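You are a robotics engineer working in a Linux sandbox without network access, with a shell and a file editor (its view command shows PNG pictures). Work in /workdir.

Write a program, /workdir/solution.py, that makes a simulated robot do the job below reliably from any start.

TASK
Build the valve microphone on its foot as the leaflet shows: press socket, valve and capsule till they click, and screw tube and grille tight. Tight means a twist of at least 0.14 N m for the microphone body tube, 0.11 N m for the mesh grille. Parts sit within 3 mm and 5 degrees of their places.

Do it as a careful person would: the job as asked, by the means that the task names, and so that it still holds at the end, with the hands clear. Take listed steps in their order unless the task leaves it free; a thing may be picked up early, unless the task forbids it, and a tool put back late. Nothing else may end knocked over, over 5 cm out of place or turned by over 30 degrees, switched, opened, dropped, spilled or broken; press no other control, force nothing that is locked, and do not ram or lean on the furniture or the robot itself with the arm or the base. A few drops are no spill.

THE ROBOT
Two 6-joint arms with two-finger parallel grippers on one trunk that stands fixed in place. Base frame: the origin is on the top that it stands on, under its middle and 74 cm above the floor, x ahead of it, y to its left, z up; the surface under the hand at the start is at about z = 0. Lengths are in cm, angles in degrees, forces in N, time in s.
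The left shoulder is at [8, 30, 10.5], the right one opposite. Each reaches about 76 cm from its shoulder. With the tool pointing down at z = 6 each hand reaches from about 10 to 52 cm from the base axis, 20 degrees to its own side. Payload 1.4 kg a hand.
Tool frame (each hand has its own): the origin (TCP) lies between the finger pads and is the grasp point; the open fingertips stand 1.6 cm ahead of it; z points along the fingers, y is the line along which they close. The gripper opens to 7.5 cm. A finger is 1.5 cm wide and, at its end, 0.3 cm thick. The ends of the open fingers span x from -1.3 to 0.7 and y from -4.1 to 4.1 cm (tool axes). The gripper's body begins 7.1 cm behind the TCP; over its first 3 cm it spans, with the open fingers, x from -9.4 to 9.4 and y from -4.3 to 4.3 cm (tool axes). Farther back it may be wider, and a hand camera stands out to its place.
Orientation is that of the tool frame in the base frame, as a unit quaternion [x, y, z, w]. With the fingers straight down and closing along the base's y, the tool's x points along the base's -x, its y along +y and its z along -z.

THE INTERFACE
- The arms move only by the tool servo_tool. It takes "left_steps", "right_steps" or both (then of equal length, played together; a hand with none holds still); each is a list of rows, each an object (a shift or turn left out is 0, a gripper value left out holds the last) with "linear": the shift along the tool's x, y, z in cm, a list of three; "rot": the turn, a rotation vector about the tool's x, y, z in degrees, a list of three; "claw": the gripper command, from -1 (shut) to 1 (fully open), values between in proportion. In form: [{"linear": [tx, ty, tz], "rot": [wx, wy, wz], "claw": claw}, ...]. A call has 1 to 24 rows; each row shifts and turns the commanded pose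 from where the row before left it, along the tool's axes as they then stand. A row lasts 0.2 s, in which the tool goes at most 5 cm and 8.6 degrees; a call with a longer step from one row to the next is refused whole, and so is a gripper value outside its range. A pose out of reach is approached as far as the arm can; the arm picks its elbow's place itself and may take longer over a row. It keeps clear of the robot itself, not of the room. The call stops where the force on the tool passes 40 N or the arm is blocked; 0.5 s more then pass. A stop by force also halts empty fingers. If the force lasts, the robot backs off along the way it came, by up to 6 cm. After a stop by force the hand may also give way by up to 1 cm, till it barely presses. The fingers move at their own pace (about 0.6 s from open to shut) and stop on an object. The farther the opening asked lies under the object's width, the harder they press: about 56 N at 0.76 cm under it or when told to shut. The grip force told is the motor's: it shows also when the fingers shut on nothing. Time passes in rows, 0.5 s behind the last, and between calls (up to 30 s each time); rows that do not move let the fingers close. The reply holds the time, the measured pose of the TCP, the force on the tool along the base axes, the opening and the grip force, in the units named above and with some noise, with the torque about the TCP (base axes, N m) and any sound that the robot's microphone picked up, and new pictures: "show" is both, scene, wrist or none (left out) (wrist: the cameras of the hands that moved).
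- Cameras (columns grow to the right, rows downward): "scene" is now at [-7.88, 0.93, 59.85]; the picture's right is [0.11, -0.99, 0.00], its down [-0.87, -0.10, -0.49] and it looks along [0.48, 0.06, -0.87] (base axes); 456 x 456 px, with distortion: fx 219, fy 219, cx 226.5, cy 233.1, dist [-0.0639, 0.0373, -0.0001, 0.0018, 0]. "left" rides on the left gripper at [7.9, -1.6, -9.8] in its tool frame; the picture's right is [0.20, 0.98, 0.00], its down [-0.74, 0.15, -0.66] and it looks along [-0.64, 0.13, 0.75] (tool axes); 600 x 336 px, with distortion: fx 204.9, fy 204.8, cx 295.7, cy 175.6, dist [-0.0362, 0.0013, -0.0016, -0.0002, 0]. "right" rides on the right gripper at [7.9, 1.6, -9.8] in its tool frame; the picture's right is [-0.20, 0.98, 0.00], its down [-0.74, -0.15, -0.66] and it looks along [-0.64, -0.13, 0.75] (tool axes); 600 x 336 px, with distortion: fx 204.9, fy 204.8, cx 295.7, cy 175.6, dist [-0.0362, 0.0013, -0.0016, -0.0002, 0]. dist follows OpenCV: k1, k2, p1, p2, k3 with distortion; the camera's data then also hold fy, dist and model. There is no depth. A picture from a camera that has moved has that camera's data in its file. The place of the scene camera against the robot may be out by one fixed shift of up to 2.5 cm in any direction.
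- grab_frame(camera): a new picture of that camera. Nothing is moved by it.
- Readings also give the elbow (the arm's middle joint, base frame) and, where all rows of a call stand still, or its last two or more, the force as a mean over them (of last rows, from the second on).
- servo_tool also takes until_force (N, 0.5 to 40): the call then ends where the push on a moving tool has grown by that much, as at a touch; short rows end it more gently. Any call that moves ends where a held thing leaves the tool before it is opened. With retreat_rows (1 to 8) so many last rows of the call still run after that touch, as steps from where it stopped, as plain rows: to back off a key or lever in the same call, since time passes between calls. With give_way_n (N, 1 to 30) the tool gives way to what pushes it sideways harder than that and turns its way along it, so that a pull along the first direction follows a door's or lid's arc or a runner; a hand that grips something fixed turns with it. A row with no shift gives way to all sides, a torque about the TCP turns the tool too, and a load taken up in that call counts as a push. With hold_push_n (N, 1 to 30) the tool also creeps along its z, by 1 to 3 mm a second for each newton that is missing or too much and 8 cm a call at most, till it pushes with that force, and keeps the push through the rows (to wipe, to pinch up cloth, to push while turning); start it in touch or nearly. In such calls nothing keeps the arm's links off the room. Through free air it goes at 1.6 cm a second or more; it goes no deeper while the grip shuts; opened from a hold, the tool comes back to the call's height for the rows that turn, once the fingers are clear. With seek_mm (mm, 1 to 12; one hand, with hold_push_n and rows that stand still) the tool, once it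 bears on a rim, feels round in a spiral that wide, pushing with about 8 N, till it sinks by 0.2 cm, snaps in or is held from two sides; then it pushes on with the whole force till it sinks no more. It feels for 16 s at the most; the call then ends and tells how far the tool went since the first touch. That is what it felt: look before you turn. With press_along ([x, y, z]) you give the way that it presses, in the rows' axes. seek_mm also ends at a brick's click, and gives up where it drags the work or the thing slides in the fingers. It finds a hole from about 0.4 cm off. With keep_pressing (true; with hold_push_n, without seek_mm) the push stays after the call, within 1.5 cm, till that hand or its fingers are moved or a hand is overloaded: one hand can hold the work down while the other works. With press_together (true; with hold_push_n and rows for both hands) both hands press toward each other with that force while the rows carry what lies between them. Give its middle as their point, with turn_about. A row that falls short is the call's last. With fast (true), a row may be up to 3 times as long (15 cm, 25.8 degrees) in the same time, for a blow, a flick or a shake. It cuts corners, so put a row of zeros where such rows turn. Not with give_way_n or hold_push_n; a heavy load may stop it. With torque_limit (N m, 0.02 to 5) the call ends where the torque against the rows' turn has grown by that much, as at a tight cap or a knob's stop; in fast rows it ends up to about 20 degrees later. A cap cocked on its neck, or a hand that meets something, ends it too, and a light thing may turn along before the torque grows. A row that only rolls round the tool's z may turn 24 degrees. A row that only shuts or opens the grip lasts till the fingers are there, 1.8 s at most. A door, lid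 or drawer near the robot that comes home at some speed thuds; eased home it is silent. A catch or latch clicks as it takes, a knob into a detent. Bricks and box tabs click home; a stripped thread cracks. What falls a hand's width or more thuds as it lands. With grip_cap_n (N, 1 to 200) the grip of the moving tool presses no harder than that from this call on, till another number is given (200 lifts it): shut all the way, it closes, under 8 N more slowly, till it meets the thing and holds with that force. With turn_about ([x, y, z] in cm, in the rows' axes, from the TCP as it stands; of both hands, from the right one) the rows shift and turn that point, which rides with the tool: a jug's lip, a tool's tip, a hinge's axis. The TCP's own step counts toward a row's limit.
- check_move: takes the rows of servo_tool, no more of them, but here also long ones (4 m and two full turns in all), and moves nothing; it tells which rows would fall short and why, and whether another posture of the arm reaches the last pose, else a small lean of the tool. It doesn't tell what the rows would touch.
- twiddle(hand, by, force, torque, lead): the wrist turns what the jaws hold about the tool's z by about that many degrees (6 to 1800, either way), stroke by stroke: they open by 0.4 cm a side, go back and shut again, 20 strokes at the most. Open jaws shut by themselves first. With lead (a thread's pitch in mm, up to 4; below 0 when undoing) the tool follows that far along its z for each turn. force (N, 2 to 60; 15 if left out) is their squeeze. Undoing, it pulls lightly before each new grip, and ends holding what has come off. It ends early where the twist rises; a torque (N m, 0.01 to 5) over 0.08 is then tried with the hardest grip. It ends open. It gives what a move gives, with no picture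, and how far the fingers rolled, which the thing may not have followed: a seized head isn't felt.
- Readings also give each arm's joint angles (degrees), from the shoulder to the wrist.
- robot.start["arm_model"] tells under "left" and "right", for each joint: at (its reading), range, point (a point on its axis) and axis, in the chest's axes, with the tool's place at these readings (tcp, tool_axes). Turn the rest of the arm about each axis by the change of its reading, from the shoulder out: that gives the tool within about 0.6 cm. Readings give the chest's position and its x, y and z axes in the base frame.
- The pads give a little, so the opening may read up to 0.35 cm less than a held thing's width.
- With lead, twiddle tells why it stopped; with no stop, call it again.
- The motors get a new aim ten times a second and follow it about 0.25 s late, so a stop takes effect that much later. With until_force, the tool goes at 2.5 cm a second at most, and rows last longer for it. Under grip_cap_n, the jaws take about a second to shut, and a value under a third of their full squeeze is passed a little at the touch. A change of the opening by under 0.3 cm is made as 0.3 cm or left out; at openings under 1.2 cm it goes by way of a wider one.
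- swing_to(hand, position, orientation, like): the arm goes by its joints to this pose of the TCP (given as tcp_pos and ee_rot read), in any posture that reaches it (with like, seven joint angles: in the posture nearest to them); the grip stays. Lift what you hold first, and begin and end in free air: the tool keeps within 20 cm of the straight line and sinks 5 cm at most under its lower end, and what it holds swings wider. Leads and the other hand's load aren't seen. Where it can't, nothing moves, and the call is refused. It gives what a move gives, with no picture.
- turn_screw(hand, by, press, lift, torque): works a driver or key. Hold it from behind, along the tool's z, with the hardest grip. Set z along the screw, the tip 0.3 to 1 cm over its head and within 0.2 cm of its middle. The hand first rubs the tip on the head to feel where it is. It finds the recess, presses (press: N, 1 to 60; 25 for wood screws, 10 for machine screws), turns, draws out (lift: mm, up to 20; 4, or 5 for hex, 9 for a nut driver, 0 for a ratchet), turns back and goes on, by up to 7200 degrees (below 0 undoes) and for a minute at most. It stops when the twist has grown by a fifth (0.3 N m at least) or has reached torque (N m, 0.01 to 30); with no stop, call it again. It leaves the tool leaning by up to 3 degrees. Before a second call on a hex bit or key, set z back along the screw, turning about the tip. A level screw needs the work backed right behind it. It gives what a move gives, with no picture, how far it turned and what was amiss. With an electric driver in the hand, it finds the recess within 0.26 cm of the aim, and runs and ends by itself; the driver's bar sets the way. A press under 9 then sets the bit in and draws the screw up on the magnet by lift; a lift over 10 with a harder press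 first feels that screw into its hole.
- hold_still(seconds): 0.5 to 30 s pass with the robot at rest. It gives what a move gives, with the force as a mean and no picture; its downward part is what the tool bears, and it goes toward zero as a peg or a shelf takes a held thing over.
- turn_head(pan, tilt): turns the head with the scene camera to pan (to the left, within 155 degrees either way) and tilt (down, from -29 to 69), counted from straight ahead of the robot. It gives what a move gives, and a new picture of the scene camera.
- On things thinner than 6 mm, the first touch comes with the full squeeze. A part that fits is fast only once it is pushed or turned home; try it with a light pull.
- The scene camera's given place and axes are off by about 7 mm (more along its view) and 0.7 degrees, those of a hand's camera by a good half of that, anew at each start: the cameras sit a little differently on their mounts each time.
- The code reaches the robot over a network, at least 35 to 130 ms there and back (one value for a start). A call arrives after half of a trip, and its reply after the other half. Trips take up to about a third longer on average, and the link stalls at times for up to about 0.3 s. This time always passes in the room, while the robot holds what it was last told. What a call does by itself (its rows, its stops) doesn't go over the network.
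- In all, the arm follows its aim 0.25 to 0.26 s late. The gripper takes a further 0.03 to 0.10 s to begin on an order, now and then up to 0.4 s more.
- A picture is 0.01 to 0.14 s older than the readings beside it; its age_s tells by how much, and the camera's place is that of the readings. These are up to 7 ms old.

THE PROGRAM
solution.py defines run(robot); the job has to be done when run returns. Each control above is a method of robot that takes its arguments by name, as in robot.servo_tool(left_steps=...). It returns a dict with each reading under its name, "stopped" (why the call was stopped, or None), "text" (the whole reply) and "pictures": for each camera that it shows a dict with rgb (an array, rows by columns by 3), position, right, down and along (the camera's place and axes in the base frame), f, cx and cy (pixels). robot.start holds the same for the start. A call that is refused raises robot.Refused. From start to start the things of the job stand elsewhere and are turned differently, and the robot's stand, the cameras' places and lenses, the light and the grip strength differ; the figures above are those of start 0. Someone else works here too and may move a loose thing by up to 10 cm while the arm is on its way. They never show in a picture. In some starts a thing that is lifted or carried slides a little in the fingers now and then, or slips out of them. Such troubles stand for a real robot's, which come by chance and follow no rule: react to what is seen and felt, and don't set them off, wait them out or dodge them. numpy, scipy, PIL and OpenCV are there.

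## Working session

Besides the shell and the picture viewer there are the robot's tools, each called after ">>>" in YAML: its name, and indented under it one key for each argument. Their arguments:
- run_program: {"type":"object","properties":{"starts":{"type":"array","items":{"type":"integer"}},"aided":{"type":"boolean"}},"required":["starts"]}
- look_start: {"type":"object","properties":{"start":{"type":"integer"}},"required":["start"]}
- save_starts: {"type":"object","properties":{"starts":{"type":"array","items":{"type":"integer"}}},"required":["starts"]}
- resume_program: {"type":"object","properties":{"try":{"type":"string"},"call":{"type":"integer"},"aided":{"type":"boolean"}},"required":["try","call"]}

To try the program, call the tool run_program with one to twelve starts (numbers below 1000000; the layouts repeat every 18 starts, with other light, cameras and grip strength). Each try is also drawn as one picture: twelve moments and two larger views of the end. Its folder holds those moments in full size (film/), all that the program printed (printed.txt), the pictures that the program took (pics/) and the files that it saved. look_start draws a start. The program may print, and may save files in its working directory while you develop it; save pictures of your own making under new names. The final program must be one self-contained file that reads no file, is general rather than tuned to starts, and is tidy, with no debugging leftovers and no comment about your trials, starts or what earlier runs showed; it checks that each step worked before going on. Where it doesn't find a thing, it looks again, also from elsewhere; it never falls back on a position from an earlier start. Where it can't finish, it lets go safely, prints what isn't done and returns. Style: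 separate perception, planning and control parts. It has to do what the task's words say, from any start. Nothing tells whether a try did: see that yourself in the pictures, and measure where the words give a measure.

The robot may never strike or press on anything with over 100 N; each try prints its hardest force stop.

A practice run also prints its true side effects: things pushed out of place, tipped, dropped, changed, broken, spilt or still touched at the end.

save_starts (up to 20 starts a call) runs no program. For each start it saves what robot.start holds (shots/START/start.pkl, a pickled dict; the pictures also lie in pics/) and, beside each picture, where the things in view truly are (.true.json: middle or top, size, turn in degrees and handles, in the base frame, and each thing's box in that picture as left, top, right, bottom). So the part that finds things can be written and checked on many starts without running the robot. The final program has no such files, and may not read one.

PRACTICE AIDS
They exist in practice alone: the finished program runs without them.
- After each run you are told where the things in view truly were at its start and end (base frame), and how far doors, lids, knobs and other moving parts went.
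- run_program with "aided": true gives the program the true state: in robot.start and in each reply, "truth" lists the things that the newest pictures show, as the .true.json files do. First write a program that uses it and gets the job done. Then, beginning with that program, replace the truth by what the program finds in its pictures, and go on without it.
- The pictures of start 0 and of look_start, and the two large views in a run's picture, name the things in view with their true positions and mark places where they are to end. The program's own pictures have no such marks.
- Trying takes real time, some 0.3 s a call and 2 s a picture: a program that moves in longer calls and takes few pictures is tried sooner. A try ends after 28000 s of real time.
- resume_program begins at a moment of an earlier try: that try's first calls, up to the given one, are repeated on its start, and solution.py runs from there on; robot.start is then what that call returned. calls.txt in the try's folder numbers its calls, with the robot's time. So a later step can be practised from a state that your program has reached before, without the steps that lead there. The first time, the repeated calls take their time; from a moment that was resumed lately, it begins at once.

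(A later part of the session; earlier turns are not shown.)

>>> run_program:
  starts: [54,58,59,61,62,63,64,69]
  aided: true

```text
start 54: the program ran to its end; ended at 2329 s after 1540 calls; force stops 0; side effects: vm capsule is still touched; picture: runs/031_start54/film.png
truly, at the start (base frame, cm): microphone foot middle [26.9, 11.1, 3.2], turned -102.0 degrees; output transformer middle [38.9, 31.8, 2.5], turned 127.0 degrees; foam pop shield middle [15.9, -6.4, 3.3], turned -170.0 degrees; valve socket middle [32.8, 25.8, 2.0], turned 16.0 degrees; glass valve middle [39.2, 8.4, 2.2], turned -174.0 degrees; microphone body tube middle [27.0, -8.8, 3.5], turned -179.0 degrees; microphone capsule middle [15.7, 10.0, 1.1], turned 101.0 degrees; mesh grille middle [32.5, -19.2, 3.5], turned 0.0 degrees; microphone kit board middle [30.8, 12.9, 0.8], turned -90.0 degrees; microphone leaflet middle [54.6, 10.8, 13.3], turned -90.0 degrees; yellow kids t-shirt middle [31.2, 57.7, 2.7], its own corners (two of the hem, then the upper outer ends) [[24.3, 59.2, 0.1], [37.8, 68.7, 0.7], [38.8, 55.0, 0.2], [31.0, 56.4, 0.1]], the middle of its top edge [37.4, 54.9, 0.6], 20% lying open; stickers stock case middle [73.5, -15.0, 4.0], turned 0.0 degrees
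truly, at the end (base frame, cm): microphone foot middle [27.1, 11.5, 3.2], turned -104.0 degrees; foam pop shield middle [15.9, -6.4, 3.3], turned -170.0 degrees; microphone body tube middle [27.1, 11.5, 9.5], turned -108.0 degrees; microphone capsule middle [23.4, 13.0, 35.7], turned 42.0 degrees; mesh grille middle [32.6, -19.1, 3.5], turned 0.0 degrees; yellow kids t-shirt middle [31.2, 57.7, 2.7], its own corners (two of the hem, then the upper outer ends) [[24.3, 59.2, 0.1], [37.8, 68.7, 0.7], [38.8, 55.0, 0.2], [31.0, 56.4, 0.1]], the middle of its top edge [37.4, 54.9, 0.6], 20% lying open; microphone kit board middle [30.9, 13.0, 0.8], turned -90.0 degrees; microphone leaflet middle [54.6, 10.8, 13.3], turned -90.0 degrees
While fitting the valve: the valve is not where it was.
While fitting the capsule: the right arm was stopped: stopped in row 3 (right hand): the arm was blocked (hand on something outside); the commanded pose is now the measured one.
While fitting the capsule: the right arm was stopped: stopped in row 3 (right hand): the arm was blocked; the commanded pose is now the measured one.
While fitting the capsule: the right arm was stopped: stopped in row 4 (right hand): the arm was blocked; the commanded pose is now the measured one.
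While fitting the capsule: the capsule cannot be lined up.
While fitting the capsule: the robot refused a call: row 1 steps farther than a row can; nothing moved.
STOPPED the capsule would not go on
done ['tube'] calls 1535 time 2326.1 cpu 106

start 58: the program ran to its end; ended at 1057 s after 643 calls; force stops 0; side effects: vm tube is still touched; picture: runs/031_start58/film.png
truly, at the start (base frame, cm): microphone foot middle [30.2, 3.7, 3.2], turned -98.0 degrees; output transformer middle [25.7, 18.5, 2.5], turned -6.0 degrees; foam pop shield middle [11.9, -15.5, 3.6], turned 115.0 degrees; valve socket middle [21.1, 24.6, 2.0], turned -65.0 degrees; glass valve middle [27.7, -6.7, 2.1], turned -85.0 degrees; microphone body tube middle [33.1, 19.8, 3.5], turned 26.0 degrees; microphone capsule middle [11.0, 16.8, 1.1], turned 62.0 degrees; mesh grille middle [18.9, -25.3, 3.5], turned 121.0 degrees; microphone leaflet middle [49.7, 7.8, 13.3], turned -90.0 degrees; microphone kit board middle [25.3, 5.2, 0.8], turned -90.0 degrees; stickers stock case middle [68.5, -20.0, 4.0], turned 0.0 degrees; yellow kids t-shirt middle [26.2, 52.7, 2.7], its own corners (two of the hem, then the upper outer ends) [[19.3, 54.2, 0.1], [32.8, 63.7, 0.7], [33.8, 50.0, 0.2], [26.0, 51.4, 0.1]], the middle of its top edge [32.4, 49.9, 0.6], 20% lying open
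truly, at the end (base frame, cm): microphone foot middle [30.3, 3.8, 3.2], turned -99.0 degrees; foam pop shield middle [11.9, -15.5, 3.6], turned 115.0 degrees; glass valve middle [30.3, 3.9, 10.2], turned -152.0 degrees; microphone body tube middle [30.3, 3.8, 9.5], turned -28.0 degrees; microphone capsule middle [30.3, 3.8, 15.0], turned -48.0 degrees; mesh grille middle [18.9, -25.2, 3.5], turned 121.0 degrees; microphone kit board middle [25.3, 5.2, 0.8], turned -90.0 degrees; microphone leaflet middle [49.7, 7.8, 13.3], turned -90.0 degrees; yellow kids t-shirt middle [26.2, 52.7, 2.7], its own corners (two of the hem, then the upper outer ends) [[19.3, 54.2, 0.1], [32.8, 63.7, 0.7], [33.8, 50.0, 0.2], [26.0, 51.4, 0.1]], the middle of its top edge [32.4, 49.9, 0.6], 20% lying open
While fitting the socket: the tube is not where it was.
While fitting the tube: the tube is not where it was.
While fitting the capsule: the robot refused a call: row 1 steps farther than a row can; nothing moved.
STOPPED the capsule would not go on
done ['tube'] calls 612 time 1038.6 cpu 89

start 59: the program ran to its end; ended at 581 s after 310 calls; force stops 0; side effects: vm foot is still touched; picture: runs/031_start59/film.png
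truly, at the start (base frame, cm): microphone foot middle [31.6, 10.2, 3.2], turned -14.0 degrees; output transformer middle [38.0, 28.3, 2.5], turned -95.0 degrees; foam pop shield middle [17.1, 17.3, 3.5], turned -40.0 degrees; valve socket middle [31.9, 29.4, 2.0], turned 47.0 degrees; glass valve middle [41.5, -2.0, 2.2], turned 64.0 degrees; microphone body tube middle [36.3, -5.1, 6.3], turned -90.0 degrees; microphone capsule middle [16.7, -2.9, 1.4], turned 70.0 degrees; mesh grille middle [37.7, -21.5, 3.5], turned 162.0 degrees; microphone leaflet middle [53.9, 7.9, 13.3], turned -90.0 degrees; microphone kit board middle [30.8, 7.9, 0.8], turned -90.0 degrees; yellow kids t-shirt middle [31.2, 52.7, 2.7], its own corners (two of the hem, then the upper outer ends) [[24.3, 54.2, 0.1], [37.8, 63.7, 0.7], [38.8, 50.0, 0.2], [31.0, 51.4, 0.1]], the middle of its top edge [37.4, 49.9, 0.6], 20% lying open; stickers stock case middle [73.5, -20.0, 4.0], turned 0.0 degrees
truly, at the end (base frame, cm): microphone foot middle [31.6, 10.2, 3.2], turned -14.0 degrees; output transformer middle [32.8, 17.8, 2.6], turned 156.0 degrees; foam pop shield middle [17.1, 17.3, 3.5], turned -40.0 degrees; valve socket middle [33.4, 19.3, 2.9], turned -30.0 degrees; glass valve middle [31.5, 10.2, 6.9], turned 109.0 degrees; microphone body tube middle [31.0, -7.9, 6.3], turned -91.0 degrees; microphone capsule middle [16.8, -2.9, 1.1], turned 69.0 degrees; mesh grille middle [37.7, -21.5, 3.5], turned 162.0 degrees; microphone kit board middle [30.8, 7.9, 0.8], turned -90.0 degrees; microphone leaflet middle [53.9, 7.9, 13.3], turned -90.0 degrees; yellow kids t-shirt middle [31.2, 52.7, 2.7], its own corners (two of the hem, then the upper outer ends) [[24.3, 54.2, 0.1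], [37.8, 63.7, 0.7], [38.8, 50.0, 0.2], [31.0, 51.4, 0.1]], the middle of its top edge [37.4, 49.9, 0.6], 20% lying open
While fitting the valve: the valve is not where it was.
While fitting the valve: the robot refused a call: row 1 steps farther than a row can; nothing moved.
STOPPED the valve would not go on
done ['socket'] calls 285 time 562.5 cpu 79

start 61: the program ran to its end; ended at 249 s after 113 calls; force stops 0; side effects: none; picture: runs/031_start61/film.png
truly, at the start (base frame, cm): microphone foot middle [35.4, 3.9, 3.2], turned 95.0 degrees; output transformer middle [31.8, 16.9, 2.5], turned 175.0 degrees; foam pop shield middle [16.2, -10.6, 3.4], turned 23.0 degrees; valve socket middle [30.7, 27.9, 2.0], turned -10.0 degrees; glass valve middle [41.1, 18.0, 2.2], turned 169.0 degrees; microphone body tube middle [40.6, -7.5, 3.5], turned 53.0 degrees; microphone capsule middle [15.5, -1.8, 1.1], turned -96.0 degrees; mesh grille middle [39.0, -19.1, 3.5], turned -114.0 degrees; microphone kit board middle [30.8, 7.9, 0.8], turned -90.0 degrees; yellow kids t-shirt middle [31.2, 52.7, 2.7], its own corners (two of the hem, then the upper outer ends) [[24.3, 54.2, 0.1], [37.8, 63.7, 0.7], [38.8, 50.0, 0.2], [31.0, 51.4, 0.1]], the middle of its top edge [37.4, 49.9, 0.6], 20% lying open; microphone leaflet middle [54.5, 4.1, 13.3], turned -90.0 degrees; stickers stock case middle [73.5, -20.0, 4.0], turned 0.0 degrees
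truly, at the end (base frame, cm): microphone foot middle [35.4, 3.9, 3.2], turned 95.0 degrees; output transformer middle [35.4, 3.9, 5.7], turned 154.0 degrees; foam pop shield middle [16.2, -10.6, 3.4], turned 23.0 degrees; valve socket middle [35.4, 3.9, 7.3], turned -87.0 degrees; glass valve middle [41.2, 18.2, 2.1], turned 81.0 degrees; microphone body tube middle [40.0, -7.3, 3.5], turned 155.0 degrees; microphone capsule middle [15.5, -1.8, 1.1], turned -96.0 degrees; mesh grille middle [39.0, -19.1, 3.5], turned -114.0 degrees; yellow kids t-shirt middle [31.2, 52.7, 2.7], its own corners (two of the hem, then the upper outer ends) [[24.3, 54.2, 0.1], [37.8, 63.7, 0.7], [38.8, 50.0, 0.2], [31.0, 51.4, 0.1]], the middle of its top edge [37.4, 49.9, 0.6], 20% lying open
While fitting the valve: no hand can take it to its place.
STOPPED the valve would not go on
done ['socket'] calls 114 time 249.3 cpu 158

start 62: the program ran to its end; ended at 537 s after 240 calls; force stops 0; side effects: none; picture: runs/031_start62/film.png
truly, at the start (base frame, cm): microphone foot middle [30.8, 12.9, 3.2], turned -90.0 degrees; output transformer middle [32.6, 23.5, 2.5], turned 1.0 degrees; foam pop shield middle [17.5, 0.5, 3.6], turned 62.0 degrees; valve socket middle [27.9, 33.9, 2.0], turned 92.0 degrees; glass valve middle [41.2, 15.8, 2.1], turned 114.0 degrees; microphone body tube middle [33.8, -5.1, 3.5], turned -167.0 degrees; microphone capsule middle [21.3, -11.3, 2.2], turned 171.0 degrees; mesh grille middle [34.0, -17.3, 3.5], turned -85.0 degrees; microphone leaflet middle [53.9, 12.9, 13.3], turned -90.0 degrees; microphone kit board middle [30.8, 12.9, 0.8], turned -90.0 degrees; yellow kids t-shirt middle [31.2, 57.7, 2.7], its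 own corners (two of the hem, then the upper outer ends) [[24.3, 59.2, 0.1], [37.8, 68.7, 0.7], [38.8, 55.0, 0.2], [31.0, 56.4, 0.1]], the middle of its top edge [37.4, 54.9, 0.6], 20% lying open; stickers stock case middle [73.5, -15.0, 4.0], turned 0.0 degrees
truly, at the end (base frame, cm): microphone foot middle [30.8, 12.9, 3.2], turned -90.0 degrees; output transformer middle [30.8, 12.8, 5.7], turned -55.0 degrees; foam pop shield middle [17.5, 0.5, 3.6], turned 62.0 degrees; valve socket middle [30.8, 12.8, 7.3], turned 44.0 degrees; glass valve middle [30.6, 13.7, 10.7], turned 86.0 degrees; microphone body tube middle [33.8, -5.1, 3.5], turned -167.0 degrees; microphone capsule middle [24.8, -5.1, 2.2], turned 131.0 degrees; mesh grille middle [34.0, -17.3, 3.5], turned -85.0 degrees; yellow kids t-shirt middle [31.2, 57.7, 2.7], its own corners (two of the hem, then the upper outer ends) [[24.3, 59.2, 0.1], [37.8, 68.7, 0.7], [38.8, 55.0, 0.2], [31.0, 56.4, 0.1]], the middle of its top edge [37.4, 54.9, 0.6], 20% lying open; microphone kit board middle [30.8, 12.9, 0.8], turned -90.0 degrees; microphone leaflet middle [53.9, 12.9, 13.3], turned -90.0 degrees
While fitting the transformer: the left arm was stopped: stopped in row 10 (left hand): the held thing left the tool; the commanded pose is now the measured one.
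While fitting the valve: the valve is not where it was.
While fitting the valve: no hand can take it to its place.
STOPPED the valve would not go on
done ['socket'] calls 241 time 536.8 cpu 149

start 63: the program ran to its end; ended at 1413 s after 873 calls; force stops 0; side effects: none; picture: runs/031_start63/film.png
truly, at the start (base frame, cm): microphone foot middle [29.6, 10.0, 3.2], turned 68.0 degrees; output transformer middle [29.0, 25.4, 2.5], turned -82.0 degrees; foam pop shield middle [15.4, -15.3, 2.8], turned -39.0 degrees; valve socket middle [40.7, 27.4, 2.0], turned 83.0 degrees; glass valve middle [25.8, 20.9, 3.7], turned -90.0 degrees; microphone body tube middle [32.5, -4.6, 3.5], turned 100.0 degrees; microphone capsule middle [19.7, -5.6, 2.2], turned 28.0 degrees; mesh grille middle [35.9, -18.8, 3.5], turned 28.0 degrees; microphone leaflet middle [53.9, 7.9, 13.3], turned -90.0 degrees; microphone kit board middle [30.8, 7.9, 0.8], turned -90.0 degrees; yellow kids t-shirt middle [31.2, 52.7, 2.7], its own corners (two of the hem, then the upper outer ends) [[24.3, 54.2, 0.1], [37.8, 63.7, 0.7], [38.8, 50.0, 0.2], [31.0, 51.4, 0.1]], the middle of its top edge [37.4, 49.9, 0.6], 20% lying open; stickers stock case middle [73.5, -20.0, 4.0], turned 0.0 degrees
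truly, at the end (base frame, cm): microphone foot middle [29.7, 10.0, 3.2], turned 66.0 degrees; foam pop shield middle [29.6, 10.0, 17.6], turned -14.0 degrees; microphone body tube middle [29.7, 10.0, 9.5], turned -162.0 degrees; mesh grille middle [29.7, 10.0, 16.2], turned 15.0 degrees; yellow kids t-shirt middle [31.2, 52.7, 2.7], its own corners (two of the hem, then the upper outer ends) [[24.3, 54.2, 0.1], [37.8, 63.7, 0.7], [38.8, 50.0, 0.2], [31.0, 51.4, 0.1]], the middle of its top edge [37.4, 49.9, 0.6], 20% lying open; microphone kit board middle [30.8, 7.9, 0.8], turned -90.0 degrees
While fitting the transformer: the tube is not where it was.
While fitting the tube: the tube is not where it was.
While fitting the grille: the grille is not where it was.
done ['foam'] calls 874 time 1412.8 cpu 79

start 64: the program ran to its end; ended at 1531 s after 928 calls; force stops 0; side effects: none; picture: runs/031_start64/film.png
truly, at the start (base frame, cm): microphone foot middle [28.8, 13.8, 3.2], turned -136.0 degrees; output transformer middle [36.1, 32.6, 2.5], turned -161.0 degrees; foam pop shield middle [15.0, 13.6, 3.9], turned 21.0 degrees; valve socket middle [20.9, 32.9, 2.0], turned 131.0 degrees; glass valve middle [26.6, 31.3, 2.2], turned -124.0 degrees; microphone body tube middle [31.3, -0.1, 6.3], turned -90.0 degrees; microphone capsule middle [20.5, -6.7, 2.2], turned -91.0 degrees; mesh grille middle [35.1, -16.6, 3.5], turned 72.0 degrees; microphone leaflet middle [49.2, 11.4, 13.3], turned -89.0 degrees; microphone kit board middle [25.8, 12.9, 0.8], turned -90.0 degrees; stickers stock case middle [68.5, -15.0, 4.0], turned 0.0 degrees; yellow kids t-shirt middle [26.2, 57.7, 2.7], its own corners (two of the hem, then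 the upper outer ends) [[19.3, 59.2, 0.1], [32.8, 68.7, 0.7], [33.8, 55.0, 0.2], [26.0, 56.4, 0.1]], the middle of its top edge [32.4, 54.9, 0.6], 20% lying open
truly, at the end (base frame, cm): microphone foot middle [28.8, 13.8, 3.2], turned -138.0 degrees; foam pop shield middle [28.8, 13.7, 17.6], turned 14.0 degrees; microphone body tube middle [28.8, 13.8, 9.5], turned -72.0 degrees; mesh grille middle [28.8, 13.8, 16.2], turned 68.0 degrees; yellow kids t-shirt middle [26.2, 57.7, 2.7], its own corners (two of the hem, then the upper outer ends) [[19.3, 59.2, 0.1], [32.8, 68.7, 0.7], [33.8, 55.0, 0.2], [26.0, 56.4, 0.1]], the middle of its top edge [32.4, 54.9, 0.6], 20% lying open; microphone kit board middle [25.8, 12.9, 0.8], turned -90.0 degrees; microphone leaflet middle [49.2, 11.4, 13.3], turned -89.0 degrees
While fitting the valve: the valve is not where it was.
done ['foam'] calls 929 time 1531.4 cpu 81

start 69: the program ran to its end; ended at 877 s after 526 calls; force stops 1, the hardest at 44 N; side effects: vm valve is still touched; picture: runs/031_start69/film.png
truly, at the start (base frame, cm): microphone foot middle [28.6, 13.3, 3.2], turned 149.0 degrees; output transformer middle [41.1, 27.9, 2.5], turned 45.0 degrees; foam pop shield middle [20.0, -8.4, 3.9], turned -23.0 degrees; valve socket middle [25.9, 29.1, 2.0], turned -63.0 degrees; glass valve middle [40.8, 14.0, 2.2], turned 119.0 degrees; microphone body tube middle [38.4, -0.4, 3.5], turned 99.0 degrees; microphone capsule middle [15.6, 1.2, 1.7], turned 86.0 degrees; mesh grille middle [24.7, -17.7, 3.5], turned 73.0 degrees; microphone leaflet middle [54.7, 22.9, 13.3], turned -91.0 degrees; microphone kit board middle [30.8, 12.9, 0.8], turned -90.0 degrees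; yellow kids t-shirt middle [31.2, 57.7, 2.7], its own corners (two of the hem, then the upper outer ends) [[24.3, 59.2, 0.1], [37.8, 68.7, 0.7], [38.8, 55.0, 0.2], [31.0, 56.4, 0.1]], the middle of its top edge [37.4, 54.9, 0.6], 20% lying open; stickers stock case middle [73.5, -15.0, 4.0], turned 0.0 degrees
truly, at the end (base frame, cm): microphone foot middle [28.6, 13.5, 3.2], turned 149.0 degrees; output transformer middle [28.4, 13.0, 6.1], turned 123.0 degrees; foam pop shield middle [20.0, -8.3, 3.9], turned -23.0 degrees; valve socket middle [28.0, 11.6, 7.0], turned -35.0 degrees; glass valve middle [33.4, 24.6, 16.1], turned -122.0 degrees; microphone body tube middle [37.3, -0.3, 3.5], turned 180.0 degrees; microphone capsule middle [15.6, 1.2, 1.7], turned 86.0 degrees; mesh grille middle [24.7, -17.6, 3.5], turned 73.0 degrees; microphone kit board middle [30.8, 13.0, 0.8], turned -90.0 degrees; microphone leaflet middle [54.7, 22.9, 13.3], turned -91.0 degrees; yellow kids t-shirt middle [31.2, 57.7, 2.7], its own corners (two of the hem, then the upper outer ends) [[24.3, 59.2, 0.1], [37.8, 68.7, 0.7], [38.8, 55.0, 0.2], [31.0, 56.4, 0.1]], the middle of its top edge [37.4, 54.9, 0.6], 20% lying open
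While fitting the valve: the tube is not where it was.
While fitting the valve: the right arm was stopped: stopped in row 4 (right hand): the arm was blocked; the commanded pose is now the measured one.
While fitting the valve: the right arm was stopped: stopped in row 3 (right hand): the arm was blocked; the commanded pose is now the measured one.
While fitting the valve: the right arm was stopped: stopped in row 4 (right hand): the force on the tool passed its limit at 44 N (the readings are from after the stop); the commanded pose is now the measured one.
While fitting the valve: the robot refused a call: row 1 steps farther than a row can; nothing moved.
STOPPED the valve would not go on
done ['socket'] calls 521 time 876.0 cpu 64
```

```bash
cd /workdir; ls; ls dev dev/src 2>/dev/null; wc -l dev/src/* 2>/dev/null; cat /tmp/p2.txt | tail -30
```

```text
dev
pics
runs
shots
solution.py
start0
dev:
b1.py
ba.py
ba2.py
ba3.py
ba4.py
build.sh
c1.py
c2.py
c3.py
c4.py
c5.py
c6.py
cache
dm.py
ex1.py
ex2.py
ex3.py
ex4.py
ex5.py
ex_base.py
fake.py
fing.npy
fing.py
k1.py
k2.py
k3.py
k4.py
k5.py
k6.py
k7.py
kin.pkl
kin.py
lib.py
mk.py
mont.py
mv.py
old
p1.py
p2.py
paint.pkl
par.json
plot.py
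seed.py
src
sub.py
sv.py
t.py
t1.py
t10.py
t11.py
t12.py
t2.py
t3.py
t4.py
t5.py
t6.py
t7.py
t8.py
t9.py
tr.py
v1.py
v2.py
vd
vd1.py
vd2.py
vd3.py
vd4.py
vis0.py
x_1.py
x_2.py
x_3.py
x_full.py
x_survey.py
x_valve.py
zdev.py

dev/src:
a0_head.py
a_geom.py
b_solid.py
b_things.py
b_things2.py
c_view.py
c_view2.py
c_view3.py
d_arm.py
e_find.py
e_scene.py
f_plan.py
f_plan2.py
g_hand.py
h_job.py
    13 dev/src/a0_head.py
   113 dev/src/a_geom.py
   148 dev/src/b_solid.py
    51 dev/src/b_things.py
    18 dev/src/b_things2.py
   261 dev/src/c_view.py
   124 dev/src/c_view2.py
    37 dev/src/c_view3.py
   114 dev/src/d_arm.py
   174 dev/src/e_find.py
   323 dev/src/e_scene.py
   124 dev/src/f_plan.py
   224 dev/src/f_plan2.py
   209 dev/src/g_hand.py
   403 dev/src/h_job.py
  2336 total
end
```

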